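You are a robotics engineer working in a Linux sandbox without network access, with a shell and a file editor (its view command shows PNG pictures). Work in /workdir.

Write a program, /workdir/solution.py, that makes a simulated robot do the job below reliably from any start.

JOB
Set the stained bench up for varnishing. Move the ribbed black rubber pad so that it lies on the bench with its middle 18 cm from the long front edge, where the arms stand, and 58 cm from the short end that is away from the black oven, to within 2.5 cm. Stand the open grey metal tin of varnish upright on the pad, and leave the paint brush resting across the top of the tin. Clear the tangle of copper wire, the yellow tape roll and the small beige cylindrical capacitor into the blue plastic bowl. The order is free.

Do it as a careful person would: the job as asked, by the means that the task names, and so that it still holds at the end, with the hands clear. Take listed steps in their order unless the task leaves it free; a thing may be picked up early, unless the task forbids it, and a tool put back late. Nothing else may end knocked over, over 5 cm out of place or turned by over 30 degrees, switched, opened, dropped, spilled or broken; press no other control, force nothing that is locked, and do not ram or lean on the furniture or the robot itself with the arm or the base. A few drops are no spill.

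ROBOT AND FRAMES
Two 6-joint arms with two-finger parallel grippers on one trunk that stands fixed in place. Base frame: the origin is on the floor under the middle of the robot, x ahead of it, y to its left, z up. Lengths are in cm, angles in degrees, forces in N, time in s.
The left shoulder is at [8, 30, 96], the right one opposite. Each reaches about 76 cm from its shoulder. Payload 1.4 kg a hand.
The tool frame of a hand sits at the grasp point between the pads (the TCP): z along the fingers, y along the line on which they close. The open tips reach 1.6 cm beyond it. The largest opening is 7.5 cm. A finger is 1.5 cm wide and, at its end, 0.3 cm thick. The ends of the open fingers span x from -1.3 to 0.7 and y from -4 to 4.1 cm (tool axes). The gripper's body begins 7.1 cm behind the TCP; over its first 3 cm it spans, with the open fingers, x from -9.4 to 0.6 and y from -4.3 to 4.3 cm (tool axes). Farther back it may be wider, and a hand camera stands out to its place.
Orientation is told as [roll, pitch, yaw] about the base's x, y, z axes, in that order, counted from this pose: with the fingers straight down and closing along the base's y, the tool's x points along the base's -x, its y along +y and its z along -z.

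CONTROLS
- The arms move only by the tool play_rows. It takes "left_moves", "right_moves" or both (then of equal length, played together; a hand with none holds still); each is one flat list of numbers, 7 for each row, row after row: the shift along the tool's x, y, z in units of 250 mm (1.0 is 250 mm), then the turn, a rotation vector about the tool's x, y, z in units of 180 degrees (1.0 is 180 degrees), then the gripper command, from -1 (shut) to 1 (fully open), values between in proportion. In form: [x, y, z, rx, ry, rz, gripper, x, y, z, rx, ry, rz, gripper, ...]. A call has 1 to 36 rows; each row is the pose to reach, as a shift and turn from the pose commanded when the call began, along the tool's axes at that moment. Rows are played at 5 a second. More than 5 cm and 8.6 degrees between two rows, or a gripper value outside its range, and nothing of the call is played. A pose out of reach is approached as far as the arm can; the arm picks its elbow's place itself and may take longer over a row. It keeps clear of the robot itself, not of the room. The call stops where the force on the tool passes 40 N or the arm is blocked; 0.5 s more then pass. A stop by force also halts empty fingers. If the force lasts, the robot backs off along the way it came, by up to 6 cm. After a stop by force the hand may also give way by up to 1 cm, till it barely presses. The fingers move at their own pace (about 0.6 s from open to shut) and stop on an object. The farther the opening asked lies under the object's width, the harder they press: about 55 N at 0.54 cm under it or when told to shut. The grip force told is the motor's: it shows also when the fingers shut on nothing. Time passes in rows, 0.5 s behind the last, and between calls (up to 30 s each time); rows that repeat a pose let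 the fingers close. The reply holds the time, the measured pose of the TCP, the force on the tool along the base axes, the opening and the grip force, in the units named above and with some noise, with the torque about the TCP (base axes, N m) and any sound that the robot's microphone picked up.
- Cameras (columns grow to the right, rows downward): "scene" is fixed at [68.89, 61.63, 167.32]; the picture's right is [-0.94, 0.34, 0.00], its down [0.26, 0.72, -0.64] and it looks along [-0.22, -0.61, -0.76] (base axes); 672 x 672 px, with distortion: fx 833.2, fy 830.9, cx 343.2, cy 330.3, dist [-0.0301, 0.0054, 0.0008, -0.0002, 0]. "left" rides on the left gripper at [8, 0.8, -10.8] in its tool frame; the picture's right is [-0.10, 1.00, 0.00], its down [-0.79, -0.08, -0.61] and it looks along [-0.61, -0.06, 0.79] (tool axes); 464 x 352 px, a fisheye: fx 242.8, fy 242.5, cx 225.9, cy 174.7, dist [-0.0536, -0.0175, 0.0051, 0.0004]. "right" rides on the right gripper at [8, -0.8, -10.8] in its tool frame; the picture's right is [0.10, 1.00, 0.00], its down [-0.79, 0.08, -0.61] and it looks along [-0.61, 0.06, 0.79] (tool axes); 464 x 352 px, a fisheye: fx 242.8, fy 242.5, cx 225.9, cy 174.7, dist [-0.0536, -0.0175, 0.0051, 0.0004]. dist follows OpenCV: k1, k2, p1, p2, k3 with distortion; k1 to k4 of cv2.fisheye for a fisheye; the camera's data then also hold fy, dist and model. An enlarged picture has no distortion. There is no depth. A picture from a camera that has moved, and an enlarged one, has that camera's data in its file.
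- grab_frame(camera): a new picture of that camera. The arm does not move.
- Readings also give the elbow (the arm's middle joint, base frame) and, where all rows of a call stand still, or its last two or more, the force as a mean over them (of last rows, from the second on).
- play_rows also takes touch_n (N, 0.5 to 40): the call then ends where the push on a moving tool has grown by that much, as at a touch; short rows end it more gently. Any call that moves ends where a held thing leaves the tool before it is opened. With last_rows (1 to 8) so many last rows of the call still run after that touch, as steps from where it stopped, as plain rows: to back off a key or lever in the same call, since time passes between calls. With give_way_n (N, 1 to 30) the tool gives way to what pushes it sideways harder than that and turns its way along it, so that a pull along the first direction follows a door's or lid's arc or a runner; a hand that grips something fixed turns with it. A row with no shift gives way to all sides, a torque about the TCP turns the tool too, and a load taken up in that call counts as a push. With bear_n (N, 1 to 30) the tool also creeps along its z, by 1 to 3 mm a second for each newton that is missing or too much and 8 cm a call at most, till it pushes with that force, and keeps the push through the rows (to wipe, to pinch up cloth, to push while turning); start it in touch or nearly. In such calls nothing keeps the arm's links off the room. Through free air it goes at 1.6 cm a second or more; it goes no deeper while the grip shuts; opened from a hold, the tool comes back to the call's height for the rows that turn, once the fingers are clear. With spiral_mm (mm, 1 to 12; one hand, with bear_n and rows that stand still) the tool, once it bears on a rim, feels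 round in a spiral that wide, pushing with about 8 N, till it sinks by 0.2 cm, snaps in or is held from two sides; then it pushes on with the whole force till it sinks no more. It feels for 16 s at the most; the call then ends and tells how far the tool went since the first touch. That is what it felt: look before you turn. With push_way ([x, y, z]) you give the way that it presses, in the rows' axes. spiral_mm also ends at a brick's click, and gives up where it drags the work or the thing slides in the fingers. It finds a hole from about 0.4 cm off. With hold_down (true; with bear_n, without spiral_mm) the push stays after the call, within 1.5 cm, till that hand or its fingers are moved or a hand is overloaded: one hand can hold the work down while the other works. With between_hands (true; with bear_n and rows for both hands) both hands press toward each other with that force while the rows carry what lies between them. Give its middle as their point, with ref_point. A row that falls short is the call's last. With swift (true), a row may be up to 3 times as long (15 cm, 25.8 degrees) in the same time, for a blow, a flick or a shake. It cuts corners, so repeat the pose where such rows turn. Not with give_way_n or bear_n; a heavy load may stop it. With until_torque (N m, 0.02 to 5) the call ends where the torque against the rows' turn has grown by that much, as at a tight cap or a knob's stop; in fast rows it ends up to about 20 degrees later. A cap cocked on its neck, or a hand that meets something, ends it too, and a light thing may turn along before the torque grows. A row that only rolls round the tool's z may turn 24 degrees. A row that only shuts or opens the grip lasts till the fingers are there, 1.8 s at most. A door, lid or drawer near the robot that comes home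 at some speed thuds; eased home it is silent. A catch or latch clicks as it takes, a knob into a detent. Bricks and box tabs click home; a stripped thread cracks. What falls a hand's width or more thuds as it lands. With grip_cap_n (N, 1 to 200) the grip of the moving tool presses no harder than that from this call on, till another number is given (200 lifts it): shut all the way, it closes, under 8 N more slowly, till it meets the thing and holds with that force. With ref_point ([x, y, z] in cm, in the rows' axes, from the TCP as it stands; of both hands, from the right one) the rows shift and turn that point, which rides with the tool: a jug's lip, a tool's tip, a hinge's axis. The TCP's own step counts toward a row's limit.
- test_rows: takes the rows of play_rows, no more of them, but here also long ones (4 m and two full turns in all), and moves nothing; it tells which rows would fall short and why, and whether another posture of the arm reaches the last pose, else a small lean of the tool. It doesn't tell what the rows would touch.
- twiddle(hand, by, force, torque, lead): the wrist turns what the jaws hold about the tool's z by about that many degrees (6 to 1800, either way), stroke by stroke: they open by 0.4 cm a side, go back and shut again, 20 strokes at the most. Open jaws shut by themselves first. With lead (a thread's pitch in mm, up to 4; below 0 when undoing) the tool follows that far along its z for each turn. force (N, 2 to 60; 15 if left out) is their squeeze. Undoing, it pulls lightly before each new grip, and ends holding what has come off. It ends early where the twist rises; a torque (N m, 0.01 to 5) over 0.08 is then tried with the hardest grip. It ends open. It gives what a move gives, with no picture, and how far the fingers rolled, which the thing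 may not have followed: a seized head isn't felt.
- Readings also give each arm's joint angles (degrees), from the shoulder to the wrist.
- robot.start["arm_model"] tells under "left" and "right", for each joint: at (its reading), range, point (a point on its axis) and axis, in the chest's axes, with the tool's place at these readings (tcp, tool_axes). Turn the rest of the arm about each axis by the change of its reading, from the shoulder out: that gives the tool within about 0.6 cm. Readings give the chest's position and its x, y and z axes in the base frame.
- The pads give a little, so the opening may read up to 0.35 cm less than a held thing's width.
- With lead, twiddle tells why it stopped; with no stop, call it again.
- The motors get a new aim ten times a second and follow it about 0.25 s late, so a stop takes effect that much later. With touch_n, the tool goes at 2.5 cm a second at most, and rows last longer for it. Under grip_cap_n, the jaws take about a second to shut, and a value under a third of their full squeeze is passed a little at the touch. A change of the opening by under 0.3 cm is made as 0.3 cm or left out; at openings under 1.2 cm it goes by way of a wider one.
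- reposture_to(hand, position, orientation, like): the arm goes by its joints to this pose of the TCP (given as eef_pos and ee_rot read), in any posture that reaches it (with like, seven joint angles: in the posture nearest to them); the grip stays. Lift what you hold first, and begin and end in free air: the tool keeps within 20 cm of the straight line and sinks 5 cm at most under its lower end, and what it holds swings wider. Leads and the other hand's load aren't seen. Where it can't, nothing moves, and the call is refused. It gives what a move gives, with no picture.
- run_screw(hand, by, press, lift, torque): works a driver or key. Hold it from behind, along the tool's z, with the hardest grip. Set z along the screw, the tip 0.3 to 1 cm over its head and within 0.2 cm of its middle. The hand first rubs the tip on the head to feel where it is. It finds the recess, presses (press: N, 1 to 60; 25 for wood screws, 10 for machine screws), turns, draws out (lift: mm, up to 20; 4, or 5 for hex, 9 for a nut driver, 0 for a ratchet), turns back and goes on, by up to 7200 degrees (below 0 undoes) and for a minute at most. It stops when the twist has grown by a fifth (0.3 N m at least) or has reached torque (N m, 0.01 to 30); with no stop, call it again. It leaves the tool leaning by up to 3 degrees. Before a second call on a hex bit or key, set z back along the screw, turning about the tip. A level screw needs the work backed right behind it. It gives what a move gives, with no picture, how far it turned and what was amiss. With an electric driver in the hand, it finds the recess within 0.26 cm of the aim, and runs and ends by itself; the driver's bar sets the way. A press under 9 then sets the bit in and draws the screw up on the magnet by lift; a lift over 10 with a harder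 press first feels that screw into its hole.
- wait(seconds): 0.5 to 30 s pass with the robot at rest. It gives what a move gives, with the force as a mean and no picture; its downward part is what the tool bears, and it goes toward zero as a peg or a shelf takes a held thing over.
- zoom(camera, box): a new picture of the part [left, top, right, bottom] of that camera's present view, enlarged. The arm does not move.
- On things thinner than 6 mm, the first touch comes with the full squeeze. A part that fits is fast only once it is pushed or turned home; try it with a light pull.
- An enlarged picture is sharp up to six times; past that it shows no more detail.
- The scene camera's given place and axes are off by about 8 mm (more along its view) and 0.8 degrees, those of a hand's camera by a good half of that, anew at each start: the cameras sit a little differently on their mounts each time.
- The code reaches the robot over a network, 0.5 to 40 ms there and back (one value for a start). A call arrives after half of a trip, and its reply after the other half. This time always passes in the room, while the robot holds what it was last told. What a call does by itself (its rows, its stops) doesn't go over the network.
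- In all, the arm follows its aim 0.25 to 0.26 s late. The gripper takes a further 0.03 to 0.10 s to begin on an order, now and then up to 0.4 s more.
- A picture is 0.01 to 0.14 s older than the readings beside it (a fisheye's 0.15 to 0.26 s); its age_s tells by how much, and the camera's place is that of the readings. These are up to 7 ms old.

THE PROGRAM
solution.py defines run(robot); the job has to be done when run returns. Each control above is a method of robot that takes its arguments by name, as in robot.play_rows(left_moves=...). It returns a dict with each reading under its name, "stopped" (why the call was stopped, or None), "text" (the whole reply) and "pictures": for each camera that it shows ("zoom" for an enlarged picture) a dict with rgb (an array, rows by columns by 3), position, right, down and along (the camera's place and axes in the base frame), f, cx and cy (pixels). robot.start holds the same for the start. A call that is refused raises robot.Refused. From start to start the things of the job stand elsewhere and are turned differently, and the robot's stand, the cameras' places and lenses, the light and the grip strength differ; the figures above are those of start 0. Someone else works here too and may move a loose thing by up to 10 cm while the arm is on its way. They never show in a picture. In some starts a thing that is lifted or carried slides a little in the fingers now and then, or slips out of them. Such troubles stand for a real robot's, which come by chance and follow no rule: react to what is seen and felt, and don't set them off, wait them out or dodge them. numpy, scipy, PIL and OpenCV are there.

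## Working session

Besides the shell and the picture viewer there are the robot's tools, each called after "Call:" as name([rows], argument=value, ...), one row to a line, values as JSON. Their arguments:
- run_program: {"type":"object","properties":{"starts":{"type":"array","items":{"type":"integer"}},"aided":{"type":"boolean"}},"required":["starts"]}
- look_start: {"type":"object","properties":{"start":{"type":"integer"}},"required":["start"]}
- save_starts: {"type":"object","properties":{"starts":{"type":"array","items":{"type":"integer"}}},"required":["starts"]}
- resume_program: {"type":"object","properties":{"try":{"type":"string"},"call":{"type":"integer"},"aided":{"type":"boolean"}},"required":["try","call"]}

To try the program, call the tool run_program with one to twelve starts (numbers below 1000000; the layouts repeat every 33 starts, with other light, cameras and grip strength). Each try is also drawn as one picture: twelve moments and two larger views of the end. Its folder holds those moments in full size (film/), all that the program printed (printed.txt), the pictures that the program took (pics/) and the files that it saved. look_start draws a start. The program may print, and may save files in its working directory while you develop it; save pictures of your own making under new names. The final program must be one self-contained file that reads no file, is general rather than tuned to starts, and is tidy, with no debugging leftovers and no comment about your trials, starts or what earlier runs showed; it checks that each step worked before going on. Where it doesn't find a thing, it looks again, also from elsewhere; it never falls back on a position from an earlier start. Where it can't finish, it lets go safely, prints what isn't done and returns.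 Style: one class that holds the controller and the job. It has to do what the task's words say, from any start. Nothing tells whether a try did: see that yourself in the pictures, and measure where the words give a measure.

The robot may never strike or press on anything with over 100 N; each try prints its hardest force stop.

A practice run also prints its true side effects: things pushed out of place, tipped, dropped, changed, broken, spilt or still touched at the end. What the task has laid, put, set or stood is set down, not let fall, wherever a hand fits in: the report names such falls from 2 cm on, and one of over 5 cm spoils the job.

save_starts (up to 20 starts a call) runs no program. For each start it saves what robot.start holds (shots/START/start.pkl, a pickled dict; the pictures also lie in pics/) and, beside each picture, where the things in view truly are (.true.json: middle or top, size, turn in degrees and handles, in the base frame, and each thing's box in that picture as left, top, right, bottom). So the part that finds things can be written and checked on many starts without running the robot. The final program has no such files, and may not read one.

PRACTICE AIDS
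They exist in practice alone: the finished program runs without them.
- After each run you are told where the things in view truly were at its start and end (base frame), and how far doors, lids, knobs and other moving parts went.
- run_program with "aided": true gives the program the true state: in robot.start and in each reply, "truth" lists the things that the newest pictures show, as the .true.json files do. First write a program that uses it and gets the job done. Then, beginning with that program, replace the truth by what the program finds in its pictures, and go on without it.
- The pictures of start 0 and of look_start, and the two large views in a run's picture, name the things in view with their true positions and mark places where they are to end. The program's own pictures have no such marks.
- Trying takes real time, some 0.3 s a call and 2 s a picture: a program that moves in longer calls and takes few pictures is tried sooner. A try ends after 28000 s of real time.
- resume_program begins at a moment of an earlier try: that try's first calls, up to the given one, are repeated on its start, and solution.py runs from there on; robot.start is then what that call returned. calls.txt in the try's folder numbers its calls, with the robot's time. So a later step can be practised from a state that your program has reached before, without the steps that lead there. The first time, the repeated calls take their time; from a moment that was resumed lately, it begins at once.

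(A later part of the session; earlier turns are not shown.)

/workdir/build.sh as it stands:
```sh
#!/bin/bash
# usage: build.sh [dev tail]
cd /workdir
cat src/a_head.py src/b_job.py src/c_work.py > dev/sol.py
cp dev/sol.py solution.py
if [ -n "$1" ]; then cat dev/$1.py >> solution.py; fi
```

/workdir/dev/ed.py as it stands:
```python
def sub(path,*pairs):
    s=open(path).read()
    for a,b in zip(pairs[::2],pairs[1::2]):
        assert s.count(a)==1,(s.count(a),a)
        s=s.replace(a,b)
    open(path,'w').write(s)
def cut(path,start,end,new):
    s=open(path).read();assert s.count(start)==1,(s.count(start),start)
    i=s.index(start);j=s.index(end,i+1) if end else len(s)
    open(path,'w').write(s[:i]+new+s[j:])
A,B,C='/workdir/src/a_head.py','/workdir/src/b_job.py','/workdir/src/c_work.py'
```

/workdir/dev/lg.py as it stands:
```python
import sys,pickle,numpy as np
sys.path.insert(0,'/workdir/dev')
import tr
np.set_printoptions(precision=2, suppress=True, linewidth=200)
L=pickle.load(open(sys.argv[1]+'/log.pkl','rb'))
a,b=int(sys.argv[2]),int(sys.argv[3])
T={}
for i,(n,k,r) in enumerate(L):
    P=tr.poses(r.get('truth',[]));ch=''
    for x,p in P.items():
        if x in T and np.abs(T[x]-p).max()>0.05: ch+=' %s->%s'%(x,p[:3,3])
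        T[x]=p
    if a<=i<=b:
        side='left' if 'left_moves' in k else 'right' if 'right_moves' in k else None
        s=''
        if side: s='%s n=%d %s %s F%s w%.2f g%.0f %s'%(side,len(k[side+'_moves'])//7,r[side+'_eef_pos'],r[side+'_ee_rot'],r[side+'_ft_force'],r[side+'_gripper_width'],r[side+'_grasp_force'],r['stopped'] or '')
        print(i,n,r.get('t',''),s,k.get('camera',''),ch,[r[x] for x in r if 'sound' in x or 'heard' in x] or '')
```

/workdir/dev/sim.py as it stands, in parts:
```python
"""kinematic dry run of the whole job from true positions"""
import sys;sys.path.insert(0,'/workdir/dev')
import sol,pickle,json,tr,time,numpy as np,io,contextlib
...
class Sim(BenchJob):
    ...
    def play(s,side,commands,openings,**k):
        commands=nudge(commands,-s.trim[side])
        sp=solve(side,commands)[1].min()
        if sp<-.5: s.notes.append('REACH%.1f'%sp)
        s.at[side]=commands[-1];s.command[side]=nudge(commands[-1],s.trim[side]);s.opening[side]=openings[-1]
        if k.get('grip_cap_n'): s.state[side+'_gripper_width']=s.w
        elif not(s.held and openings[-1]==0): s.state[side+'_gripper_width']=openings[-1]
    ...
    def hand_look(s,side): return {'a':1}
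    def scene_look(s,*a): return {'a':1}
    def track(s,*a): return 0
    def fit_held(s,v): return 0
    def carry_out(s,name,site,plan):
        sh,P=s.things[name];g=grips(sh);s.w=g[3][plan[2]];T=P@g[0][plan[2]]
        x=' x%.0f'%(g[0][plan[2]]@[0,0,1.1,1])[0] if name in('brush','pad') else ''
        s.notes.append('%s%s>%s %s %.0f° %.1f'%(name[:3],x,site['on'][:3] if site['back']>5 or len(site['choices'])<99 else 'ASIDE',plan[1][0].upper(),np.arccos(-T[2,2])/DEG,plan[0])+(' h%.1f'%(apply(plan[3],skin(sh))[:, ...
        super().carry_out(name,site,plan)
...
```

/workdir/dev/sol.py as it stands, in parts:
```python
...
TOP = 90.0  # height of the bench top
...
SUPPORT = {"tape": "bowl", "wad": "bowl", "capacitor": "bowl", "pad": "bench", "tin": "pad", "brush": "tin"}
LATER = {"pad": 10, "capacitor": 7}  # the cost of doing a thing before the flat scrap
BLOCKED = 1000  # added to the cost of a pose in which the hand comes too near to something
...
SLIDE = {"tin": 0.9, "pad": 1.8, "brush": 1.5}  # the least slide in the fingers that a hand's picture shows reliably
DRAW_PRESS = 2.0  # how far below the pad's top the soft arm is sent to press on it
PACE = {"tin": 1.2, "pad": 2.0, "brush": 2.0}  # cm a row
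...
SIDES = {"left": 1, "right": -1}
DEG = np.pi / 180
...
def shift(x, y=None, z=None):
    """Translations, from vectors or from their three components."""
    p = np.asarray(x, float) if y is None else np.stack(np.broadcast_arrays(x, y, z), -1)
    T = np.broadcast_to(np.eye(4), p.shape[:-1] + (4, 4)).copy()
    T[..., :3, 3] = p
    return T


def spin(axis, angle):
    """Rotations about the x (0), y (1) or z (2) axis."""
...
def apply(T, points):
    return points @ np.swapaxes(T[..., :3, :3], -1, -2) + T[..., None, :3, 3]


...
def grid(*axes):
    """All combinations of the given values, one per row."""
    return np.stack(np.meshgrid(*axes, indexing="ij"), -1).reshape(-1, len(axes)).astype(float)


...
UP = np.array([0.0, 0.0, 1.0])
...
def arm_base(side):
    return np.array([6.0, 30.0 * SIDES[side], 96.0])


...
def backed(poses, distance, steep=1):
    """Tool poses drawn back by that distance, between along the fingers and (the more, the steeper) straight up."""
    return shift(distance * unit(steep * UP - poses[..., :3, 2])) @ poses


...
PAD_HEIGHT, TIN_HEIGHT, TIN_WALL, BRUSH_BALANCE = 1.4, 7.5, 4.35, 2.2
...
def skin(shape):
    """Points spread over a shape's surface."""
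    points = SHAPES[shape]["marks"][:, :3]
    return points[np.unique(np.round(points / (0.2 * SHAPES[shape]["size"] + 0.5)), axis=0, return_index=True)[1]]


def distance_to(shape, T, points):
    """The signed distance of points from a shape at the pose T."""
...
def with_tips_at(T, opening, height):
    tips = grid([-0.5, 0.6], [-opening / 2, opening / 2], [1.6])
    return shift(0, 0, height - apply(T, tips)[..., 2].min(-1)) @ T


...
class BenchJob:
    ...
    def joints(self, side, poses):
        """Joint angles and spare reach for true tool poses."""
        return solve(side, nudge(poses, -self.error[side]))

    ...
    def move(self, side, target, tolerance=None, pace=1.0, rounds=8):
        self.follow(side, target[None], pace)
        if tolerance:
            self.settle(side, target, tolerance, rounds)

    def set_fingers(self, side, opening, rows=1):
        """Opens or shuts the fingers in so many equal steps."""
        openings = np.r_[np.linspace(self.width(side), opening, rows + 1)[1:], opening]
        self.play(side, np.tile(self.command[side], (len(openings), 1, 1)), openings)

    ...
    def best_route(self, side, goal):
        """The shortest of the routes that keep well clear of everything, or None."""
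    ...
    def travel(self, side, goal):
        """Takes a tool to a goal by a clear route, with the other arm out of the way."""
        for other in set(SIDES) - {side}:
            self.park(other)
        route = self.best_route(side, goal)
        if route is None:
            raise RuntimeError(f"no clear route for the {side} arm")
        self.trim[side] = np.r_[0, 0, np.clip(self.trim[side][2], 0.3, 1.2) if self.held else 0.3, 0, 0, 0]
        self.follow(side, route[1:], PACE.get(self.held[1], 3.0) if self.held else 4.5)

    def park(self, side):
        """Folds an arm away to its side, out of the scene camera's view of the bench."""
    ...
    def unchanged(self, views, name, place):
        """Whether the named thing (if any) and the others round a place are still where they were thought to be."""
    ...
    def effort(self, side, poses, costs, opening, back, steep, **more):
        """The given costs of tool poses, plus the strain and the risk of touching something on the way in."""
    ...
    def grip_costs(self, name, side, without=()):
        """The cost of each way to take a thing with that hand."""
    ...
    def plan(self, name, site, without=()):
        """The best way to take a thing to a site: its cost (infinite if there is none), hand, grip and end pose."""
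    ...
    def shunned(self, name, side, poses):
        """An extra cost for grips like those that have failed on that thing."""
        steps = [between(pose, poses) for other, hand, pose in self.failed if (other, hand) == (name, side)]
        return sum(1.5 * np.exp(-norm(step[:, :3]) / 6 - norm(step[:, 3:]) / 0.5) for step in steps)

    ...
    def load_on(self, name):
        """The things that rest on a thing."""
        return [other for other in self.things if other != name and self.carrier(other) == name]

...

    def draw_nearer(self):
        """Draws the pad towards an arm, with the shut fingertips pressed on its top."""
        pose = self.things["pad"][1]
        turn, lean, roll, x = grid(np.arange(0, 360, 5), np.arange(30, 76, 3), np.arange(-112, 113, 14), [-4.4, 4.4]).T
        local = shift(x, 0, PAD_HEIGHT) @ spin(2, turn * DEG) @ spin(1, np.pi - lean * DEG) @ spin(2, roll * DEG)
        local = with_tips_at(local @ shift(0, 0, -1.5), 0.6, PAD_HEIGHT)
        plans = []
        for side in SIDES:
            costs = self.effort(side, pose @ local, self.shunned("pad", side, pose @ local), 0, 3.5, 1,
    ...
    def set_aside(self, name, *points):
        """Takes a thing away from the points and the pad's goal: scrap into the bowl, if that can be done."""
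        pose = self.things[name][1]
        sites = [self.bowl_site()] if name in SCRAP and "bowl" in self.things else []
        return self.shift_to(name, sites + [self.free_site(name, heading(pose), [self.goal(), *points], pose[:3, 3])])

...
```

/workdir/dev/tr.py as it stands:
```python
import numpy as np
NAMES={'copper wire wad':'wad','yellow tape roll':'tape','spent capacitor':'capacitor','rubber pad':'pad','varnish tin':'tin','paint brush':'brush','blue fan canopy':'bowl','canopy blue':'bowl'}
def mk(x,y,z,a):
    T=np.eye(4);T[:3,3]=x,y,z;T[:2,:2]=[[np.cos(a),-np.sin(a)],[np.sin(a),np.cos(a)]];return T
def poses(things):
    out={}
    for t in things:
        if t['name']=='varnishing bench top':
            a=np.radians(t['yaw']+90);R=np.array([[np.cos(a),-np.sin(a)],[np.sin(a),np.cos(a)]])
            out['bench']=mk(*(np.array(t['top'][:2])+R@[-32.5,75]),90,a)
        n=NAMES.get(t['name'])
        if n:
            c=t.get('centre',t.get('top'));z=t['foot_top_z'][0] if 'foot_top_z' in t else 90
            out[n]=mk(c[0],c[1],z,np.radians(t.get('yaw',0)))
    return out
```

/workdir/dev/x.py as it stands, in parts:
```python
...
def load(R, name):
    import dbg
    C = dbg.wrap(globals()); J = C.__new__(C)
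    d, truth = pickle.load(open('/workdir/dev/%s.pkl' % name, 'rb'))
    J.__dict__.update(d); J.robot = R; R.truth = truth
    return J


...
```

```bash
cd /workdir && cat > /tmp/e.py <<'EOF'
import sys;sys.path.insert(0,'/workdir/dev')
from ed import *
cut(C,'    def draw_nearer(self):','    def carry_out(','''    def best_stroke(self, without=()):
        """The best way to stroke the pad towards an arm, with the hand rolled on its side, in which it reaches farthest.
        Gives its cost (infinite if there is none), the hand, the tool's pose on the pad and the stroke's direction."""
        pose, plans = self.things["pad"][1], [(np.inf, None, None, None)]
        near, turn, lean, roll = grid(np.arange(-1.5, 4.6, 0.5), np.arange(-30, 31, 10), range(40, 61, 2), [-90, 90]).T
        for side, bend in itertools.product(SIDES, (0, -20, 20)):
            away = pose[:3, 3] - arm_base(side)
            axes = shift(pose[:3, 3]) @ spin(2, np.arctan2(away[1], away[0]) + bend * DEG)
            pull, spots = -axes[:3, 0], axes @ shift(-near, 0, 0)
            touch, pressed = (with_tips_at(spots @ spin(2, turn * DEG) @ spin(1, np.pi - angle * DEG) @ spin(2, roll * DEG)
                                           @ shift(0, 0, -1.6), 0.6, TOP + PAD_HEIGHT) for angle in (lean, lean + 5))
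            trail = spots[:, None, :3, 3] + np.arange(-0.75, 5, 0.25)[:, None] * pull + 0.7 * UP
            on_pad = distance_to("pad", pose, trail) < -0.1
            usable = on_pad[:, 0] & (on_pad.sum(1) > 7) & (self.joints(side, touch)[1] > 1.6)
            gaps = [distance_to(shape, at, apply(pose, skin("pad")) + 3 * pull).min()
                    for name, (shape, at) in self.things.items() if name not in ("pad", *without)]
            if usable.any() and min(gaps, default=1) > 0.3:
                costs = 0.03 * (abs(bend) + np.abs(turn) + lean) - 0.25 * on_pad.sum(1) + self.shunned("pad", side, touch)
                for poses in (pressed, shift(STROKE * pull - 0.8 * UP) @ touch):
                    costs[usable] += self.effort(side, poses[usable], 0, 0, 3, 3, close=("bench", "pad"), without=without)
                best = np.argmin(np.where(usable, costs, np.inf))
                plans += [(costs[best], side, touch[best], pull)] if costs[best] < BLOCKED / 2 else []
        return min(plans, key=lambda plan: plan[0])

    def draw_nearer(self):
        """Brings the pad within reach of a grip. The fingertips slide on its top, so this takes several quick strokes."""
        for _ in range(6):
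            pose = self.things["pad"][1]
            _, side, touch, pull = self.best_stroke()
            if side is None:
                self.clear_for_stroke()
                break
            self.travel(side, backed(touch, 3, 3))
            self.set_fingers(side, 0)
            if not self.unchanged([self.hand_look(side)], "pad", pose[:3, 3]):
                break
            touch = shift(self.things["pad"][1][:3, 3] - pose[:3, 3]) @ touch
            self.move(side, shift(0.6 * UP) @ touch, 0.25, rounds=4)
            self.move(side, shift(DRAW_PRESS * (0.3 * pull - UP)) @ touch)
            self.play(side, shift(np.outer([0.5, 1], STROKE * pull)) @ self.command[side], np.zeros(2))
            self.move(side, shift(STROKE * pull + 4 * UP) @ touch, pace=2)
            self.things["pad"] = "pad", shift(pull) @ self.things["pad"][1]
            if self.track("pad", [self.hand_look(side)]) is None:
                raise RuntimeError("the pad is lost from sight")
            if (self.things["pad"][1] - pose)[:3, 3] @ pull < 0.3:
                self.failed.append(("pad", side, touch))
            if self.grip_costs("pad", side).min() < 3:
                break

    def clear_for_stroke(self):
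        """Sets aside the thing that is most in the way of an arm that stretches out to the pad."""
        others = set(self.things) - {"pad", "bowl"}
        _, side, touch, _ = self.best_stroke(others)
        line = np.linspace(arm_base(side or "left"), self.things["pad"][1][:3, 3], 16)
        others = [name for name in others if not self.load_on(name)]
        gaps = {name: distance_to(*self.things[name], line).min() for name in others}
        if side is None or not gaps or not self.set_aside(min(gaps, key=gaps.get), *line):
            raise RuntimeError("the pad is out of reach")

''')
sub(A,'DRAW_PRESS = 2.0  # how far below the pad\'s top the soft arm is sent to press on it','DRAW_PRESS, STROKE = 2.7, 4.8  # how far below the pad\'s top the soft arm is sent to stroke it, and how far along')
sub(B,'''        for other in set(SIDES) - {side}:
            self.park(other)
        route = self.best_route(side, goal)
''','''        for other in set(SIDES) - {side}:
            self.park(other)
        route = self.best_route(side, goal)
''')
sub('/workdir/dev/sim.py',"    def track(s,*a): return 0\n","""    def track(s,*a):
        s.nn=getattr(s,'nn',0);return 0
""")
EOF
python3 /tmp/e.py && ./build.sh && OMP_NUM_THREADS=1 python3 dev/sim.py "[2,7,11,12,17,30]"
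```

```text
 2  23s tap>bow R 16° 3.2 h0.7 | cap>bow R 34° 2.3 h1.1 | tin>ASIDE L 30° 2.0 | wad>bow L 37° 13.6 h3.9 | DRAW [-5.7  1.9] | pad x5>ben L 52° 9.8 | tin>pad L 36° 0.9 | bru x3>tin L 37° 1.6
 7  25s tap>bow R 19° 3.6 h0.6 | wad>bow R 20° 5.2 h2.8 | cap>bow R 31° 3.7 h1.3 | DRAW [-4.  -0.5] | pad x5>ben R 46° 4.0 | tin>pad L 69° 7.5 | bru x3>tin R 37° 1.5
11  43s wad>bow R 22° 7.5 h2.0 | tap>bow R 46° 6.8 h2.6 | cap>bow R 43° 5.0 h2.6 | tin>ASIDE L 45° 3.1 | DRAW [0. 0.] | DRAW [-5.8  1.7] | pad x5>ben L 49° 7.5 | tin>pad L 39° 1.1 | bru x3>tin L 31° 0.7
12  24s cap>bow R 31° 9.0 h2.4 | wad>bow R 20° 18.7 h4.6 | tap>bow R 43° 15.4 h4.2 | tin>ASIDE L 36° 3.3 | DRAW [0. 0.] | DRAW [-5.9  1.3] | pad x5>ben L 46° 4.2 | tin>pad L 39° 1.2 | bru x-3>tin L 40° 5.2
17  27s wad>bow R 1° 5.3 h0.7 | tap>bow R 28° 5.1 h2.7 | cap>bow R 25° 4.4 h1.5 | pad x5>ben R 52° 11.0 | tin>pad R 36° 0.8 | bru x3>tin L 37° 2.4
30  30s tap>bow R 34° 5.3 h0.7 | cap>bow R 40° 4.4 h2.9 | wad>bow R 43° 17.2 h3.8 | DRAW [-5.8  1.5] | pad x5>ben L 52° 9.7 | tin>pad L 33° 0.7 | bru x3>tin L 34° 1.4
```

```bash
cd /workdir && cat > /tmp/e.py <<'EOF'
import sys;sys.path.insert(0,'/workdir/dev')
from ed import *
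sub(C,'''        for _ in range(6):
            pose = self.things["pad"][1]''','''        for _ in range(9):
            pose = self.things["pad"][1]''')
sub(A,'LATER = {"pad": 10, "capacitor": 7}  # the cost of doing a thing before the flat scrap','LATER = {"tape": 4, "capacitor": 9, "pad": 14}  # the cost of doing a thing before the flattest scrap')
EOF
python3 /tmp/e.py && ./build.sh rec
```

```text
(no output)
```

Call:
run_program(starts=[2,7,12,30], aided=true)

```text
start 2: the program ran to its end; ended at 595 s after 438 calls; force stops 0; side effects: none; picture: runs/020_start2/film.png
truly, at the start (base frame, cm): copper wire wad middle [52.2, -4.7, 90.5], turned 101.0 degrees; canopy blue top [47.6, -23.9, 90.4], turned 114.0 degrees; yellow tape roll middle [36.6, -10.3, 90.9], turned 175.0 degrees; spent capacitor middle [39.6, 9.5, 92.7], turned -132.0 degrees; rubber pad middle [79.5, 5.2, 90.7], turned 180.0 degrees; varnishing bench top top [67.3, -15.0, 90.0], turned -90.0 degrees; varnish tin middle [50.4, 6.0, 93.7], turned -96.0 degrees; paint brush middle [46.2, 33.3, 90.8], turned -150.0 degrees; blue fan canopy middle [47.6, -23.9, 94.0], turned 114.0 degrees; cotton rag middle [51.7, 45.2, 90.1], its own corners [[63.0, 36.3, 90.1], [60.8, 55.9, 90.1], [41.1, 53.8, 90.1], [43.3, 34.2, 90.1]], 100% lying open; left varnishing bench drawer middle [54.6, 17.9, 77.8], slid to 0.0 (shut 0.0, open 41.5); right varnishing bench drawer middle [54.6, -47.9, 77.8], slid to 0.0 (shut 0.0, open 41.5)
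truly, at the end (base frame, cm): copper wire wad middle [46.2, -26.3, 90.9], turned 70.0 degrees; canopy blue top [47.6, -23.8, 90.4], turned 113.0 degrees; yellow tape roll middle [49.4, -24.9, 91.3], turned 28.0 degrees; spent capacitor middle [45.7, -21.0, 93.1], turned -180.0 degrees; rubber pad middle [52.4, 2.3, 90.7], turned -170.0 degrees; varnishing bench top top [67.3, -15.0, 90.0], turned -90.0 degrees; varnish tin middle [51.8, 7.1, 94.8], turned -110.0 degrees; paint brush middle [54.4, 15.6, 90.8], turned 147.0 degrees
truly, parts that move: left varnishing bench drawer slides from 0 (shut) to 415 (open) mm: 0 at the start, 0 to 0 on the way, 0 at the end; right varnishing bench drawer slides from 0 (shut) to 415 (open) mm: 0 at the start, 0 to 0 on the way, 0 at the end; drying oven door turns from 0 (shut) to 88 (open) degrees: -0 at the start, -0 to -0 on the way, -0 at the end

start 7: the program ran to its end; ended at 13 s after 10 calls; force stops 0; side effects: none; picture: runs/020_start7/film.png
truly, at the start (base frame, cm): copper wire wad middle [41.5, -40.6, 90.5], turned 77.0 degrees; canopy blue top [58.9, -40.6, 90.4], turned 156.0 degrees; yellow tape roll middle [44.9, -15.9, 90.9], turned 90.0 degrees; spent capacitor middle [55.5, -14.9, 92.7], turned -138.0 degrees; rubber pad middle [79.0, -20.3, 90.7], turned 180.0 degrees; varnishing bench top top [67.3, -30.0, 90.0], turned -90.0 degrees; varnish tin middle [73.5, 3.4, 93.7], turned 104.0 degrees; paint brush middle [45.5, 13.7, 90.8], turned -152.0 degrees; cotton rag middle [51.7, 30.2, 90.1], its own corners [[63.0, 21.3, 90.1], [60.8, 40.9, 90.1], [41.1, 38.8, 90.1], [43.3, 19.2, 90.1]], 100% lying open; right varnishing bench drawer middle [54.6, -62.9, 77.8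], slid to 0.0 (shut 0.0, open 41.5); blue fan canopy middle [58.9, -40.6, 94.0], turned 156.0 degrees; left varnishing bench drawer middle [54.6, 2.9, 77.8], slid to 0.0 (shut 0.0, open 41.5); drying oven door middle [53.8, -72.1, 114.4], turned to -0.0 degrees (shut 0.0, open 88.0)
truly, at the end (base frame, cm): copper wire wad middle [41.5, -40.6, 90.5], turned 77.0 degrees; canopy blue top [58.9, -40.6, 90.4], turned 156.0 degrees; yellow tape roll middle [44.9, -15.9, 90.9], turned 90.0 degrees; spent capacitor middle [55.5, -14.9, 92.7], turned -138.0 degrees; rubber pad middle [79.0, -20.3, 90.7], turned 180.0 degrees; varnishing bench top top [67.3, -30.0, 90.0], turned -90.0 degrees; varnish tin middle [73.5, 3.4, 93.7], turned 104.0 degrees; paint brush middle [45.5, 13.7, 90.8], turned -152.0 degrees; drying oven door middle [53.8, -72.1, 114.4], turned to -0.0 degrees (shut 0.0, open 88.0); right varnishing bench drawer middle [54.6, -62.9, 77.8], slid to 0.0 (shut 0.0, open 41.5); blue fan canopy middle [58.9, -40.6, 94.0], turned 156.0 degrees
truly, parts that move: right varnishing bench drawer slides from 0 (shut) to 415 (open) mm: 0 at the start, 0 to 0 on the way, 0 at the end; left varnishing bench drawer slides from 0 (shut) to 415 (open) mm: 0 at the start, 0 to 0 on the way, 0 at the end; drying oven door turns from 0 (shut) to 88 (open) degrees: -0 at the start, -0 to -0 on the way, -0 at the end

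start 12: the program ran to its end; ended at 676 s after 538 calls; force stops 0; side effects: none; picture: runs/020_start12/film.png
truly, at the start (base frame, cm): copper wire wad middle [46.1, -0.8, 90.5], turned 84.0 degrees; canopy blue top [74.3, -19.4, 90.4], turned -95.0 degrees; yellow tape roll middle [54.2, 5.5, 90.9], turned 101.0 degrees; spent capacitor middle [43.9, 4.0, 92.7], turned -5.0 degrees; rubber pad middle [79.8, 14.0, 90.7], turned 180.0 degrees; varnishing bench top top [72.3, -10.0, 90.0], turned -90.0 degrees; varnish tin middle [60.2, 23.5, 93.7], turned 17.0 degrees; paint brush middle [67.1, 35.6, 90.8], turned 10.0 degrees; left varnishing bench drawer middle [59.6, 22.9, 77.8], slid to 0.0 (shut 0.0, open 41.5); cotton rag middle [56.7, 50.2, 90.1], its own corners [[68.0, 41.3, 90.1], [65.8, 60.9, 90.1], [46.1, 58.8, 90.1], [48.3, 39.2, 90.1]], 100% lying open; right varnishing bench drawer middle [59.6, -42.9, 77.8], slid to 0.0 (shut 0.0, open 41.5); drying oven door middle [58.8, -52.1, 114.4], turned to -0.0 degrees (shut 0.0, open 88.0)
truly, at the end (base frame, cm): copper wire wad middle [54.8, -15.8, 90.5], turned -11.0 degrees; canopy blue top [74.1, -19.5, 90.4], turned -95.0 degrees; yellow tape roll middle [63.9, -15.7, 90.9], turned 58.0 degrees; spent capacitor middle [73.5, -19.8, 93.1], turned -120.0 degrees; rubber pad middle [57.7, 7.2, 90.7], turned -174.0 degrees; varnishing bench top top [72.3, -10.0, 90.0], turned -90.0 degrees; varnish tin middle [57.8, 7.2, 95.1], turned 15.0 degrees; paint brush middle [56.5, 7.1, 99.6], turned -5.0 degrees
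truly, parts that move: left varnishing bench drawer slides from 0 (shut) to 415 (open) mm: 0 at the start, 0 to 0 on the way, 0 at the end; right varnishing bench drawer slides from 0 (shut) to 415 (open) mm: 0 at the start, 0 to 0 on the way, 0 at the end; drying oven door turns from 0 (shut) to 88 (open) degrees: -0 at the start, -0 to -0 on the way, -0 at the end

start 30: the program ran to its end; ended at 537 s after 277 calls; force stops 0; side effects: none; picture: runs/020_start30/film.png
truly, at the start (base frame, cm): copper wire wad middle [51.8, 4.7, 90.5], turned 110.0 degrees; canopy blue top [62.1, -11.2, 90.4], turned -171.0 degrees; yellow tape roll middle [37.8, 10.1, 90.9], turned 38.0 degrees; spent capacitor middle [38.0, 16.4, 92.7], turned 16.0 degrees; rubber pad middle [81.1, 10.3, 90.7], turned 180.0 degrees; varnishing bench top top [67.3, -5.0, 90.0], turned -90.0 degrees; varnish tin middle [57.3, 22.0, 93.7], turned -71.0 degrees; paint brush middle [57.1, 44.5, 90.9], turned -125.0 degrees; left varnishing bench drawer middle [54.6, 27.9, 77.8], slid to 0.0 (shut 0.0, open 41.5); right varnishing bench drawer middle [54.6, -37.9, 77.8], slid to 0.0 (shut 0.0, open 41.5); cotton rag middle [51.7, 55.2, 90.1], its own corners [[63.0, 46.3, 90.1], [60.8, 65.9, 90.1], [41.1, 63.8, 90.1], [43.3, 44.2, 90.1]], 100% lying open; blue fan canopy middle [62.1, -11.2, 94.0], turned -171.0 degrees; drying oven door middle [53.8, -47.1, 114.4], turned to -0.0 degrees (shut 0.0, open 88.0)
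truly, at the end (base frame, cm): copper wire wad middle [63.8, -11.3, 90.9], turned 22.0 degrees; yellow tape roll middle [65.0, -9.9, 92.0], turned -4.0 degrees; spent capacitor middle [60.5, -12.8, 93.1], turned 58.0 degrees; rubber pad middle [81.1, 10.3, 90.7], turned 180.0 degrees; varnishing bench top top [67.3, -5.0, 90.0], turned -90.0 degrees; varnish tin middle [57.3, 22.0, 93.7], turned -71.0 degrees; paint brush middle [57.1, 44.5, 90.9], turned -125.0 degrees
truly, parts that move: left varnishing bench drawer slides from 0 (shut) to 415 (open) mm: 0 at the start, 0 to 0 on the way, 0 at the end; right varnishing bench drawer slides from 0 (shut) to 415 (open) mm: 0 at the start, 0 to 0 on the way, 0 at the end; drying oven door turns from 0 (shut) to 88 (open) degrees: -0 at the start, -0 to -0 on the way, -0 at the end
```

```bash
cd /workdir; echo ---7; tail -12 runs/020_start7/out.txt | cut -c1-200; echo ---2; grep -v "settle\|look \|search\|bench " runs/020_start2/out.txt | cut -c1-170 | tail -90
```

```text
---7
Setback: the right arm stopped: row 1 (row 1: joint 4 at its end (1 is at the shoulder); short by 0.6 cm and 0.0 degrees)
Setback: the right arm stopped: row 1 (row 1: joint 4 at its end (1 is at the shoulder); short by 0.5 cm and 0.0 degrees)
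Setback: the right arm stopped: row 1 (row 1: joint 4 at its end (1 is at the shoulder); short by 0.5 cm and 0.0 degrees)
Setback: the right arm stopped: row 1 (row 1: joint 4 at its end (1 is at the shoulder); short by 0.5 cm and 0.0 degrees)
Setback: the right arm stopped: row 1 (row 1: joint 4 at its end (1 is at the shoulder); short by 0.5 cm and 0.0 degrees)
Not done: the tape is not in its place.
Not done: the wad is not in its place.
Not done: the capacitor is not in its place.
Not done: the pad is not in its place.
Not done: the tin is not in its place.
Not done: the brush is not in its place.
cpu 0 calls 11
---2
#198 track pad 0.07 0.26 terr [ 0.07 -0.11  0.  ]
#206 track pad 0.16 0.27 terr [-0.  -0.1  0. ]
#210 track pad 0.10 0.26 terr [ 0.06 -0.1   0.  ]
#220 track pad 0.13 0.27 terr [ 0.13 -0.1   0.  ]
#224 track pad 0.07 0.26 terr [ 0.08 -0.12  0.  ]
#231 track pad 0.13 0.28 terr [ 0.05 -0.08  0.  ]
#235 track tin 0.15 0.23 terr [-0.17 -0.11  0.  ]
#239 track tin 0.01 0.24 terr [-0.17 -0.1   0.  ]
#247 fit_held 0 [0. 0. 0.] [0. 0. 0.]
#247 place 1.6 [43.72 18.37 93.65] lean 30 tilt 0 low 90.0 room 5.6
#251 fit_held 0 [0. 0. 0.] [0. 0. 0.]
#263 track tin 0.64 0.21 terr [-0.21  0.09  0.  ]
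#267 track pad 0.22 0.26 terr [-0.08 -0.06  0.  ]
#271 track pad 0.64 0.24 terr [ 0.46 -0.    0.  ]
#283 fit_held 0 [0. 0. 0.] [0. 0. 0.]
#283 place 1.2 [52.67  2.36 90.72] lean 46 tilt 0 low 90.4 room 2.2
#287 fit_held 0 [0. 0. 0.] [0. 0. 0.]
#299 track pad 0.54 0.26 terr [-0.21 -0.21  0.  ]
#299 PLAN tin pad () 0.8 left at [-0.11  4.35  7.05] lean 36 q [-13.   2. 108.  32.  -6. -11.] spare 16.6 0.4s
#303 track tin 0.14 0.21 terr [-0.08  0.12  0.  ]
#307 track tin 0.17 0.21 terr [-0.24  0.17  0.  ]
#315 fit_held 0 [0. 0. 0.] [0. 0. 0.]
#315 place 0.9 [52.19  2.09 95.05] lean 36 tilt 0 low 91.4 room 5.4
#319 fit_held 0 [0. 0. 0.] [0. 0. 0.]
#331 track tin 0.45 0.21 terr [-0.07 -0.09  0.  ]
#331 PLAN brush tin () 1.5 left at [ 3.78 -0.    2.09] lean 37 q [ -3.   3. 120.  23. -17. -27.] spare 16.6 0.4s
#335 track brush 0.28 0.20 terr [0.36 0.44 0.1 ]
#339 track brush 0.06 0.20 terr [0.37 0.45 0.1 ]
#350 fit_held 0 [0. 0. 0.] [0. 0. 0.]
#350 place 1.3 [ 53.4    1.54 100.01] lean 37 tilt 0 low 99.2 room 0.6
#354 fit_held 0 [0. 0. 0.] [0. 0. 0.]
#354 track tin 0.17 0.15 terr [0.05 0.04 0.  ]
Setback: the left arm stopped: row 1 (row 1: the arm can't take that pose from this posture; short by 0.0 cm and 4.0 degrees)
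#365 place 2.6 [57.63 27.97 91.11] lean 37 tilt 0 low 90.3 room 2.4
#369 fit_held None [0. 0. 0.] [0. 0. 0.]
#380 track brush 14.04 -0.34 terr [ 0.42 -0.13  0.  ]
#383 INSPECT
#396 in bowl {'capacitor', 'wad', 'tape'}
goal err [-0.15  0.34  0.  ] length 95.1
   bowl [ 0.05 -0.53  0.  ] 
   tape cleared
   tin [ 0.56 -0.38  0.4 ] 
   pad [ 26.23 -41.37   0.  ] 350
   brush [ 0.59 -0.31  0.  ] 360
   wad cleared
   capacitor cleared
Setback: the pad is out of reach
#398 INSPECT
goal err [-0.15  0.34  0.  ] length 95.1
   bowl [ 0.05 -0.53  0.  ] 
   tape cleared
   tin [ 0.54 -0.38  0.4 ] 
   pad [ 25.93 -41.38   0.  ] 350
   brush [ 0.59 -0.31  0.  ] 360
   wad cleared
   capacitor cleared
Setback: the pad is out of reach
#408 INSPECT
goal err [-0.15  0.34  0.  ] length 95.1
   bowl [ 0.05 -0.53  0.  ] 
   tape cleared
   tin [ 0.6  -0.36  0.4 ] 
   pad [ 25.64 -41.38   0.  ] 350
   brush [ 0.6  -0.32  0.  ] 360
   wad cleared
   capacitor cleared
Setback: the pad is out of reach
#418 INSPECT
goal err [-0.15  0.34  0.  ] length 95.1
   bowl [ 0.04 -0.53  0.  ] 
   tape cleared
   tin [ 0.54 -0.37  0.4 ] 
   pad [ 25.71 -41.36   0.  ] 350
   brush [ 0.6  -0.31  0.  ] 360
   wad cleared
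   capacitor cleared
Setback: the pad is out of reach
#428 INSPECT
goal err [-0.15  0.34  0.  ] length 95.1
   bowl [ 0.05 -0.53  0.  ] 
   tape cleared
   tin [ 0.6  -0.41  0.4 ] 
   pad [ 26.47 -41.36   0.  ] 349
   brush [ 0.6  -0.31  0.  ] 360
   wad cleared
   capacitor cleared
Not done: the pad is not in its place.
Not done: the tin is not in its place.
Not done: the brush is not in its place.
cpu 108 calls 439
```

```bash
cd /workdir && python3 dev/lg.py runs/020_start2 346 372 | cut -c1-220; sed -n '/^#350 place/,/^#365/p' runs/020_start2/out.txt | cut -c1-170; echo; python3 dev/lg.py runs/020_start7 0 5 | cut -c1-220; python3 -c "
import pickle
L=pickle.load(open('runs/020_start7/log.pkl','rb'))
for i in (3,4): print({k:v for k,v in L[i][2].items() if k not in('truth','text','pictures')})"
```

```text
346 play_rows 513.9 left n=7 [43.75, 31.89, 92.38] [-0.8, -39.1, 29.0] F[-1.1, -0.3, 0.5] w5.02 g54    
347 play_rows 516.3 left n=9 [43.39, 31.72, 93.75] [-0.1, -37.4, 28.3] F[0.6, 0.3, -4.3] w5.02 g54    brush->[45.8 33.1 91. ] 
348 play_rows 517.0 left n=1 [43.61, 31.66, 94.72] [-1.0, -38.5, 28.9] F[-0.3, -0.1, -3.0] w5.02 g54    brush->[46.  33.1 92.1] 
349 wait 518.0    
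350 grab_frame   left  
351 play_rows 523.2 left n=21 [51.49, 2.75, 104.6] [2.7, -38.7, -26.6] F[-4.4, 4.5, -3.6] w5.02 g54    brush->[ 54.3   2.3 101.7] 
352 wait 524.2    
353 grab_frame   left  
354 zoom   scene  
355 play_rows 526.2 left n=2 [51.37, 2.13, 102.02] [0.3, -37.3, -26.1] F[1.1, -0.8, -1.3] w5.02 g54    brush->[54.   1.5 98.7] 
356 play_rows 527.1 left n=1 [51.43, 1.86, 103.01] [-0.4, -40.5, -25.6] F[-3.2, 2.2, -4.0] w5.02 g54    brush->[ 54.2   1.3 100.1] 
357 play_rows 527.9 left n=1 [51.37, 1.73, 102.86] [-0.4, -40.4, -25.7] F[-2.4, 1.9, -2.5] w5.02 g54    brush->[54.1  1.2 99.9] 
358 play_rows 528.6 left n=1 [51.3, 1.71, 103.16] [-0.6, -40.5, -25.8] F[-7.5, 5.8, -5.3] w5.02 g54    brush->[ 54.    1.2 100.2] 
359 play_rows 529.3 left n=1 [51.43, 1.81, 103.04] [-0.5, -40.1, -25.7] F[-6.2, 4.8, -4.5] w5.02 g54    brush->[ 54.1   1.2 100.2] 
360 play_rows 530.1 left n=1 [51.44, 1.84, 102.75] [-0.5, -40.0, -25.6] F[1.7, -1.4, 1.8] w5.02 g54    brush->[54.1  1.1 99.9] 
361 play_rows 532.2 left n=8 [51.78, 1.64, 101.63] [-0.6, -40.8, -25.5] F[4.7, -3.2, 3.9] w5.02 g55    brush->[54.4  0.9 98.7] 
362 play_rows 532.9 left n=1 [51.78, 1.67, 101.59] [-0.7, -40.9, -25.5] F[-0.7, 0.0, 1.8] w5.02 g54    brush->[54.4  0.9 98.6] 
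363 play_rows 533.9 left n=1 [51.79, 1.66, 101.56] [-0.7, -41.2, -25.4] F[-5.5, 3.4, -1.4] w5.02 g54    
364 play_rows 534.6 left n=1 [51.72, 1.58, 101.58] [-0.6, -41.2, -25.6] F[2.2, -1.3, 3.9] w5.02 g54    
365 play_rows 536.0 left n=4 [51.78, 1.52, 101.69] [-0.8, -41.5, -25.5] F[-0.8, 0.2, -0.7] w5.52 g0    brush->[54.6  0.8 98.6] 
366 play_rows 541.1 left n=22 [54.69, 28.67, 94.36] [0.2, -40.2, -26.2] F[0.2, 0.7, 2.5] w6.61 g0    pad->[52.4  2.3 90. ] tin->[51.8  7.1 89.6] brush->[54.4 15.6 90. ] 
367 wait 542.1    
368 grab_frame   left  
369 zoom   scene  
370 play_rows 544.7 left n=2 [54.94, 29.17, 92.57] [2.6, -39.3, -27.5] F[-5.7, -0.8, -1.1] w6.61 g0    
371 play_rows 545.5 left n=1 [55.46, 29.12, 93.26] [2.8, -39.2, -27.5] F[-2.0, 1.3, -0.4] w6.61 g0    
372 play_rows 546.2 left n=1 [55.72, 28.8, 93.67] [3.4, -39.4, -28.0] F[-5.8, 0.7, -0.3] w6.61 g0    
#350 place 1.3 [ 53.4    1.54 100.01] lean 37 tilt 0 low 99.2 room 0.6
#353 look left cam [ 40.   9. 109.] 79/80  err [-0.22  0.77 -0.56] [1.46 2.5  0.72]
#354 fit_held 0 [0. 0. 0.] [0. 0. 0.]
#354 track tin 0.17 0.15 terr [0.05 0.04 0.  ]
     settle [ 0.06 -0.29  0.64] -> [-0.01  0.   -0.09] 0.2 deg 5 trim [ 0.24 -0.03  0.06] F [1.7, -1.4, 1.8] w 5.02
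     settle [-0.3   0.18 -0.52] -> [-0.24  0.24 -0.47] 1.3 deg 3 trim [-0.57  0.41 -1.24] F [2.2, -1.3, 3.9] w 5.02
Setback: the left arm stopped: row 1 (row 1: the arm can't take that pose from this posture; short by 0.0 cm and 4.0 degrees)
#365 place 2.6 [57.63 27.97 91.11] lean 37 tilt 0 low 90.3 room 2.4

0 start 0.0    
1 play_rows 5.5 left n=24 [6.06, 49.06, 108.01] [-0.1, -30.1, 89.5] F[2.3, 0.7, 3.2] w7.49 g0    
2 play_rows 7.0 right n=23 [26.76, -58.38, 101.08] [-0.6, 0.1, -0.3] F[-1.1, 1.8, -2.9] w7.49 g0    
3 play_rows 7.7 right n=20 [26.8, -58.43, 101.16] [-0.8, -0.1, -0.3] F[3.1, -2.8, 2.0] w7.49 g0    
4 play_rows 8.4 right n=20 [26.74, -58.4, 101.17] [-0.6, 0.0, -0.3] F[3.5, -2.1, 0.7] w7.49 g0    
5 play_rows 9.4 right n=2 [26.74, -58.4, 101.17] [-0.6, 0.0, -0.3] F[0.7, -1.1, -0.3] w7.49 g0    
{'stopped': None, 't': 7.7, 'left_eef_pos': [5.97, 49.08, 108.0], 'left_ee_rot': [-0.1, -30.1, 89.8], 'left_ft_force': [1.0, 0.9, 3.0], 'left_ft_torque': [-0.02, 0.02, -0.02], 'left_gripper_width': 7.49, 'left_grasp_force': 0.1, 'left_joint angles': [-90.3, -30.2, 0.0, 105.1, 75.0, 89.7, -0.4], 'left_elbow': [6.11, 18.71, 118.79], 'right_eef_pos': [26.8, -58.43, 101.16], 'right_ee_rot': [-0.8, -0.1, -0.3], 'right_ft_force': [3.1, -2.8, 2.0], 'right_ft_torque': [0.02, 0.04, -0.05], 'right_gripper_width': 7.49, 'right_grasp_force': 0.1, 'right_joint angles': [-48.3, 24.8, 0.0, 67.0, 87.6, 90.4, -48.0], 'right_elbow': [14.7, -39.8, 120.0], 'right hand out of reach, approached as far as the arm can': 'row 1 (row 1: joint 4 at its end (1 is at the shoulder); short by 0.6 cm and 0.0 degrees)', "right joints allow a turn about the tool's z of": [10.0, -70.0], 'chest position': [-0.02, 0.01, 96.02], 'chest axes': [[1.0, 0.0, 0.0], [0.0, 1.0, 0.0], [0.0, 0.0, 1.0]]}
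{'stopped': None, 't': 8.4, 'left_eef_pos': [5.97, 49.08, 108.0], 'left_ee_rot': [-0.1, -30.1, 89.9], 'left_ft_force': [1.4, 0.5, 1.3], 'left_ft_torque': [-0.03, 0.01, 0.01], 'left_gripper_width': 7.49, 'left_grasp_force': 0.0, 'left_joint angles': [-90.3, -30.2, 0.0, 105.1, 75.0, 89.7, -0.4], 'left_elbow': [6.11, 18.71, 118.79], 'right_eef_pos': [26.74, -58.4, 101.17], 'right_ee_rot': [-0.6, 0.0, -0.3], 'right_ft_force': [3.5, -2.1, 0.7], 'right_ft_torque': [0.01, -0.01, -0.04], 'right_gripper_width': 7.49, 'right_grasp_force': 0.2, 'right_joint angles': [-48.3, 24.8, 0.0, 67.0, 87.8, 90.4, -48.0], 'right_elbow': [14.7, -39.8, 120.0], 'right hand out of reach, approached as far as the arm can': 'row 1 (row 1: joint 4 at its end (1 is at the shoulder); short by 0.5 cm and 0.0 degrees)', "right joints allow a turn about the tool's z of": [10.0, -70.0], 'chest position': [-0.02, 0.01, 96.02], 'chest axes': [[1.0, 0.0, 0.0], [0.0, 1.0, 0.0], [0.0, 0.0, 1.0]]}
```

```bash
cd /workdir && echo ---12; grep -v "settle\|look \|search\|bench \|fit_held 0\|^   " runs/020_start12/out.txt | cut -c1-150 | head -75; echo ---30;  grep -v "settle\|look \|bench \|fit_held 0" runs/020_start30/out.txt | cut -c1-150 | head -64
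```

```text
---12
goal err [0.07 0.92 0.  ] length 89.9
#33 PLAN tape bowl () 37.3 right at [-0.48 -0.41  1.86] lean 40 q [36. 49. 55. 34. -4. -4.] spare 3.3 2.2s
#33 PLAN wad bowl () 41.1 right at [-0.25 -0.06  1.87] lean 34 q [ 31.  33.  79.  37. -20. -20.] spare 8.1 1.8s
#33 PLAN capacitor bowl () 11.6 right at [-0.   -0.72  3.94] lean 46 q [ 33.  33.  77.  39. -38. -48.] spare 7.8 3.6s
#37 track capacitor 0.98 0.03 terr [0.24 1.64 0.  ]
#41 track capacitor 0.59 0.03 terr [0.24 2.23 0.  ]
#52 place 10.2 [ 74.89 -18.79  95.66] lean 65 tilt 19 low 93.0 room 0.5
#56 track bowl 0.09 0.06 terr [0.61 0.84 0.  ]
#62 PLAN tape bowl () 28.5 right at [-0.52 -0.44  1.83] lean 43 q [36. 44. 64. 28. -2. -4.] spare 4.9 2.1s
#62 PLAN wad bowl () 31.4 right at [-0.07  0.06  1.91] lean 17 q [ 38.  46.  53.  64.   1. -20.] spare 3.0 1.6s
#66 track wad 0.09 0.11 terr [0.35 0.65 0.  ]
#69 track wad 0.08 0.37 terr [0.43 0.68 0.  ]
Setback: the grip on the wad is 5.07 cm wide
#82 INSPECT
#96 in bowl {'capacitor'}
goal err [0.07 0.92 0.  ] length 89.9
#96 PLAN tape bowl () 27.1 right at [-0.67 -0.12  1.83] lean 43 q [41. 50. 54. 36. 20. 23.] spare 3.2 2.1s
#96 PLAN wad bowl () 26.7 right at [-0.07  0.06  1.91] lean 17 q [38. 45. 56. 63.  5. -3.] spare 3.5 1.6s
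#100 track wad 0.11 0.24 terr [0.44 0.65 0.  ]
#103 track wad 0.02 0.49 terr [0.45 0.66 0.  ]
#114 place 29.2 [ 73.25 -16.49  97.53] lean 73 tilt 57 low 96.0 room 0.4
#118 track bowl None -0.02 terr [0.53 0.99 0.  ]
Setback: the bowl is not where it was
#118 place 2.2 [ 49.4  -15.22  90.55] lean 17 tilt 0 low 90.3 room 2.2
#134 track wad 0.42 0.40 terr [0.31 0.51 0.  ]
#137 INSPECT
goal err [0.07 0.92 0.  ] length 89.9
#147 PLAN tape bowl () 32.0 right at [-0.34 -0.59  1.83] lean 43 q [ 33.  49.  57.  33. -20. -22.] spare 3.7 2.1s
#147 PLAN wad bowl () 13.6 right at [-0.01 -0.06  1.89] lean 12 q [16. 41. 63. 65. -5. 10.] spare 4.6 1.4s
Setback: no clear route for the right arm
#147 INSPECT
goal err [0.07 0.92 0.  ] length 89.9
#157 PLAN tape bowl () 29.4 right at [-0.64 -0.23  1.83] lean 43 q [39. 46. 62. 29. 11. 13.] spare 4.5 2.1s
#157 PLAN wad bowl () 26.7 right at [-0.19  0.    1.64] lean 28 q [19. 24. 93. 35.  1.  4.] spare 11.8 1.5s
#161 track wad 0.17 0.12 terr [0.31 0.52 0.  ]
#165 track wad 0.02 0.30 terr [0.3  0.51 0.  ]
#176 place 22.3 [ 74.86 -15.96  96.62] lean 66 tilt 38 low 95.4 room 0.5
#180 track bowl None -0.03 terr [0.54 0.99 0.  ]
Setback: the bowl is not where it was
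#180 place 2.0 [ 55.4  -15.16  90.55] lean 28 tilt 0 low 90.3 room 2.2
#194 track wad 0.48 0.33 terr [0.7  0.29 0.  ]
#197 INSPECT
goal err [0.07 0.92 0.  ] length 89.9
#207 PLAN tape bowl () 30.0 right at [-0.64 -0.23  1.83] lean 43 q [39. 46. 62. 29. 12. 13.] spare 4.4 2.4s
#207 PLAN wad bowl () 32.0 right at [-0.1  -0.06  1.92] lean 20 q [15. 46. 54. 59.  3. 26.] spare 3.1 1.5s
#211 track tape 0.01 0.36 terr [0.1  0.65 0.  ]
#211 track wad 9.56 -0.35 terr [6.42 6.06 0.  ]
#211 PLAN tape bowl () 31.6 right at [-0.52 -0.44  1.83] lean 43 q [36. 46. 62. 28. -4. -4.] spare 4.6 2.3s
#211 PLAN wad bowl () 45.0 right at [-0.26 -0.25  1.75] lean 46 q [27. 53. 49. 47. 37. 53.] spare 2.4 0.5s
#215 track tape 0.09 0.36 terr [0.19 0.68 0.  ]
#219 track tape 0.07 0.33 terr [0.12 0.65 0.  ]
#231 place 29.8 [ 71.73 -17.96  97.7 ] lean 70 tilt 28 low 96.1 room 0.5
#235 track bowl None -0.03 terr [0.51 0.95 0.  ]
Setback: the bowl is not where it was
#235 place 2.3 [ 55.13 -15.07  90.85] lean 43 tilt 0 low 90.0 room 2.3
#239 track wad 8.75 -0.26 terr [0.88 0.41 0.  ]
#239 place 2.4 [ 64.12 -14.97  90.85] lean 43 tilt 0 low 90.0 room 2.3
#256 track tape 0.07 0.35 terr [0.43 0.7  0.  ]
#259 INSPECT
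goal err [0.07 0.92 0.  ] length 89.9
#269 PLAN tape bowl () 29.0 right at [-0.55 -0.48  2.25] lean 47 q [18. 43. 67. 23. 14.  1.] spare 5.6 1.6s
#269 PLAN wad bowl () 28.7 right at [-0.22  0.    1.63] lean 31 q [19. 37. 72. 43. 15. 26.] spare 6.5 1.8s
Setback: no clear route for the right arm
#269 INSPECT
goal err [0.07 0.92 0.  ] length 89.9
#279 PLAN tape bowl () 29.7 right at [-0.55 -0.48  2.25] lean 47 q [18. 43. 67. 23. 14.  1.] spare 5.6 1.8s
#279 PLAN wad bowl () 29.8 right at [-0.16  0.    1.65] lean 25 q [18. 43. 60. 54. 13. 27.] spare 4.2 1.9s
Setback: no clear route for the right arm
#279 INSPECT
goal err [0.07 0.92 0.  ] length 89.9
#289 PLAN tape bowl () 30.8 right at [-0.69 -0.24  2.25] lean 47 q [20. 49. 55. 38. 32. 46.] spare 3.3 1.8s
#289 PLAN wad bowl () 31.6 right at [-0.31  0.    1.56] lean 40 q [21. 30. 86. 27. 20. 25.] spare 10.0 1.7s
Setback: no clear route for the right arm
#289 INSPECT
goal err [0.07 0.92 0.  ] length 89.9
---30
#13 search bowl 0.07 bowl [ 63.82 -12.35  90.  ] 0.3s
#13 search tape 0.34 tape [39.51  9.05 90.  ] 0.6s
#13 search tin 0.28 tin [59.34 20.68 90.  ] 0.4s
#13 search pad 0.27 pad [83.11  8.87 90.  ] 0.4s
#13 search brush 0.24 brush [59.84 43.98 90.  ] 1.4s
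#13 search wad 0.95 wad [53.53  3.64 90.  ] 0.6s
#13 search capacitor 0.05 capacitor [39.64 14.45 90.  ] 1.3s
#33 search bowl 0.08 bowl [ 62.54 -11.    90.  ] 2.1s
#33 search capacitor 0.09 capacitor [38.49 17.03 90.  ] 9.8s
goal err [ 0.56 -0.13  0.  ] length 93.6
   bowl [0.44 0.2  0.  ] 
   tape [0.41 0.32 0.  ] 
   tin [0.41 0.07 0.  ] 
   pad [0.32 0.13 0.  ] 360
   brush [0.88 0.66 0.1 ] 0
   wad [0.43 0.44 0.  ] 334
   capacitor [0.5  0.53 0.  ] 
#33 PLAN tape bowl () 7.7 right at [-0.07 -0.42  1.94] lean 28 q [ 49.  37.  72.  43. -14. -25.] spare 6.4 4.0s
#33 PLAN wad bowl () 7.5 right at [-0.34  0.05  1.79] lean 43 q [ 32.  44.  66.  32. -31. -42.] spare 5.3 1.5s
#33 PLAN capacitor bowl () 3.7 right at [-0.2  -0.55  4.04] lean 37 q [ 54.  40.  65.  34.  -9. -11.] spare 5.1 5.2s
#37 track wad 0.07 0.83 terr [0.38 0.39 0.  ]
#37 track capacitor 2.02 0.14 terr [-0.38  2.35  0.  ]
#37 PLAN tape bowl () 5.0 right at [-0.   -0.53  1.91] lean 34 q [ 47.  36.  74.  41. -23. -36.] spare 6.9 4.0s
#37 PLAN wad bowl () 6.8 right at [-0.34  0.05  1.79] lean 43 q [ 32.  45.  62.  36. -30. -43.] spare 4.5 1.8s
#37 PLAN capacitor bowl () 3.4 right at [-0.22 -0.59  4.01] lean 40 q [ 56.  41.  63.  33.  -9. -10.] spare 4.7 4.9s
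#41 track wad 0.11 0.66 terr [0.44 0.49 0.  ]
#45 track wad 0.05 0.93 terr [0.41 0.46 0.  ]
#59 place 4.8 [ 64.2  -10.97  91.64] lean 42 tilt 3 low 91.3 room 0.8
#63 track bowl 0.27 0.04 terr [0.56 0.44 0.  ]
#71 PLAN tape bowl () 4.8 right at [-0.28 -0.33  1.94] lean 28 q [52. 35. 73. 39.  1.  3.] spare 6.8 3.6s
#71 PLAN capacitor bowl () 3.8 right at [-0.41 -0.48  4.01] lean 40 q [58. 40. 66. 30.  6.  7.] spare 5.2 5.4s
#75 track tape 0.08 0.16 terr [0.34 0.28 0.  ]
#75 track capacitor 2.28 0.02 terr [0.51 0.25 0.  ]
#75 PLAN tape bowl () 5.0 right at [-0.21 -0.37  1.94] lean 28 q [52. 36. 73. 40. -5. -5.] spare 6.7 3.3s
#75 PLAN capacitor bowl () 3.7 right at [-0.29 -0.5   4.04] lean 37 q [56. 40. 65. 34. -3. -1.] spare 5.1 5.2s
#79 track tape 0.04 0.10 terr [0.36 0.24 0.  ]
#83 track tape 0.04 0.01 terr [0.4  0.25 0.  ]
#90 place 4.9 [65.24 -9.66 93.79] lean 47 tilt 19 low 92.4 room 1.2
#94 track bowl 0.13 0.03 terr [0.43 0.45 0.  ]
#102 PLAN capacitor bowl () 4.5 right at [-0.45 -0.37  4.04] lean 37 q [58. 40. 64. 35. 11. 15.] spare 4.9 5.3s
#106 track capacitor None -0.07 terr [-4.59  3.15  0.  ]
Setback: the capacitor is not where it was
#109 INSPECT
#119 search bowl -0.00 bowl [ 62.39 -10.94  90.  ] 0.3s
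#119 search capacitor 0.11 capacitor [43.68 14.16 90.  ] 1.5s
#122 search bowl 0.03 bowl [ 62.39 -10.94  90.  ] 0.6s
#122 search capacitor 0.09 capacitor [43.59 14.06 90.  ] 3.0s
goal err [ 0.56 -0.13  0.  ] length 93.6
   bowl [0.29 0.26 0.  ] 
   tape cleared
   tin [0.41 0.07 0.  ] 
   pad [0.34 0.13 0.  ] 360
   brush [0.9  0.67 0.1 ] 0
   wad cleared
   capacitor [0.49 0.57 0.  ] 
#122 PLAN capacitor bowl () 5.1 right at [-0.22 -0.59  4.01] lean 40 q [ 47.  41.  65.  32. -16. -15.] spare 5.0 5.2s
#127 track capacitor 0.71 0.05 terr [0.61 1.26 0.  ]
#131 track capacitor None 0.01 terr [0.61 1.26 0.  ]
#132 track capacitor None -0.45 terr [0.61 1.26 0.  ]
Setback: the capacitor is not where it was
#135 INSPECT
#145 search bowl -0.01 bowl [ 62.55 -10.95  90.  ] 0.3s
#145 search capacitor 0.10 capacitor [43.68 14.17 90.  ] 1.5s
#148 search bowl -0.01 bowl [ 62.55 -10.91  90.  ] 0.6s
```

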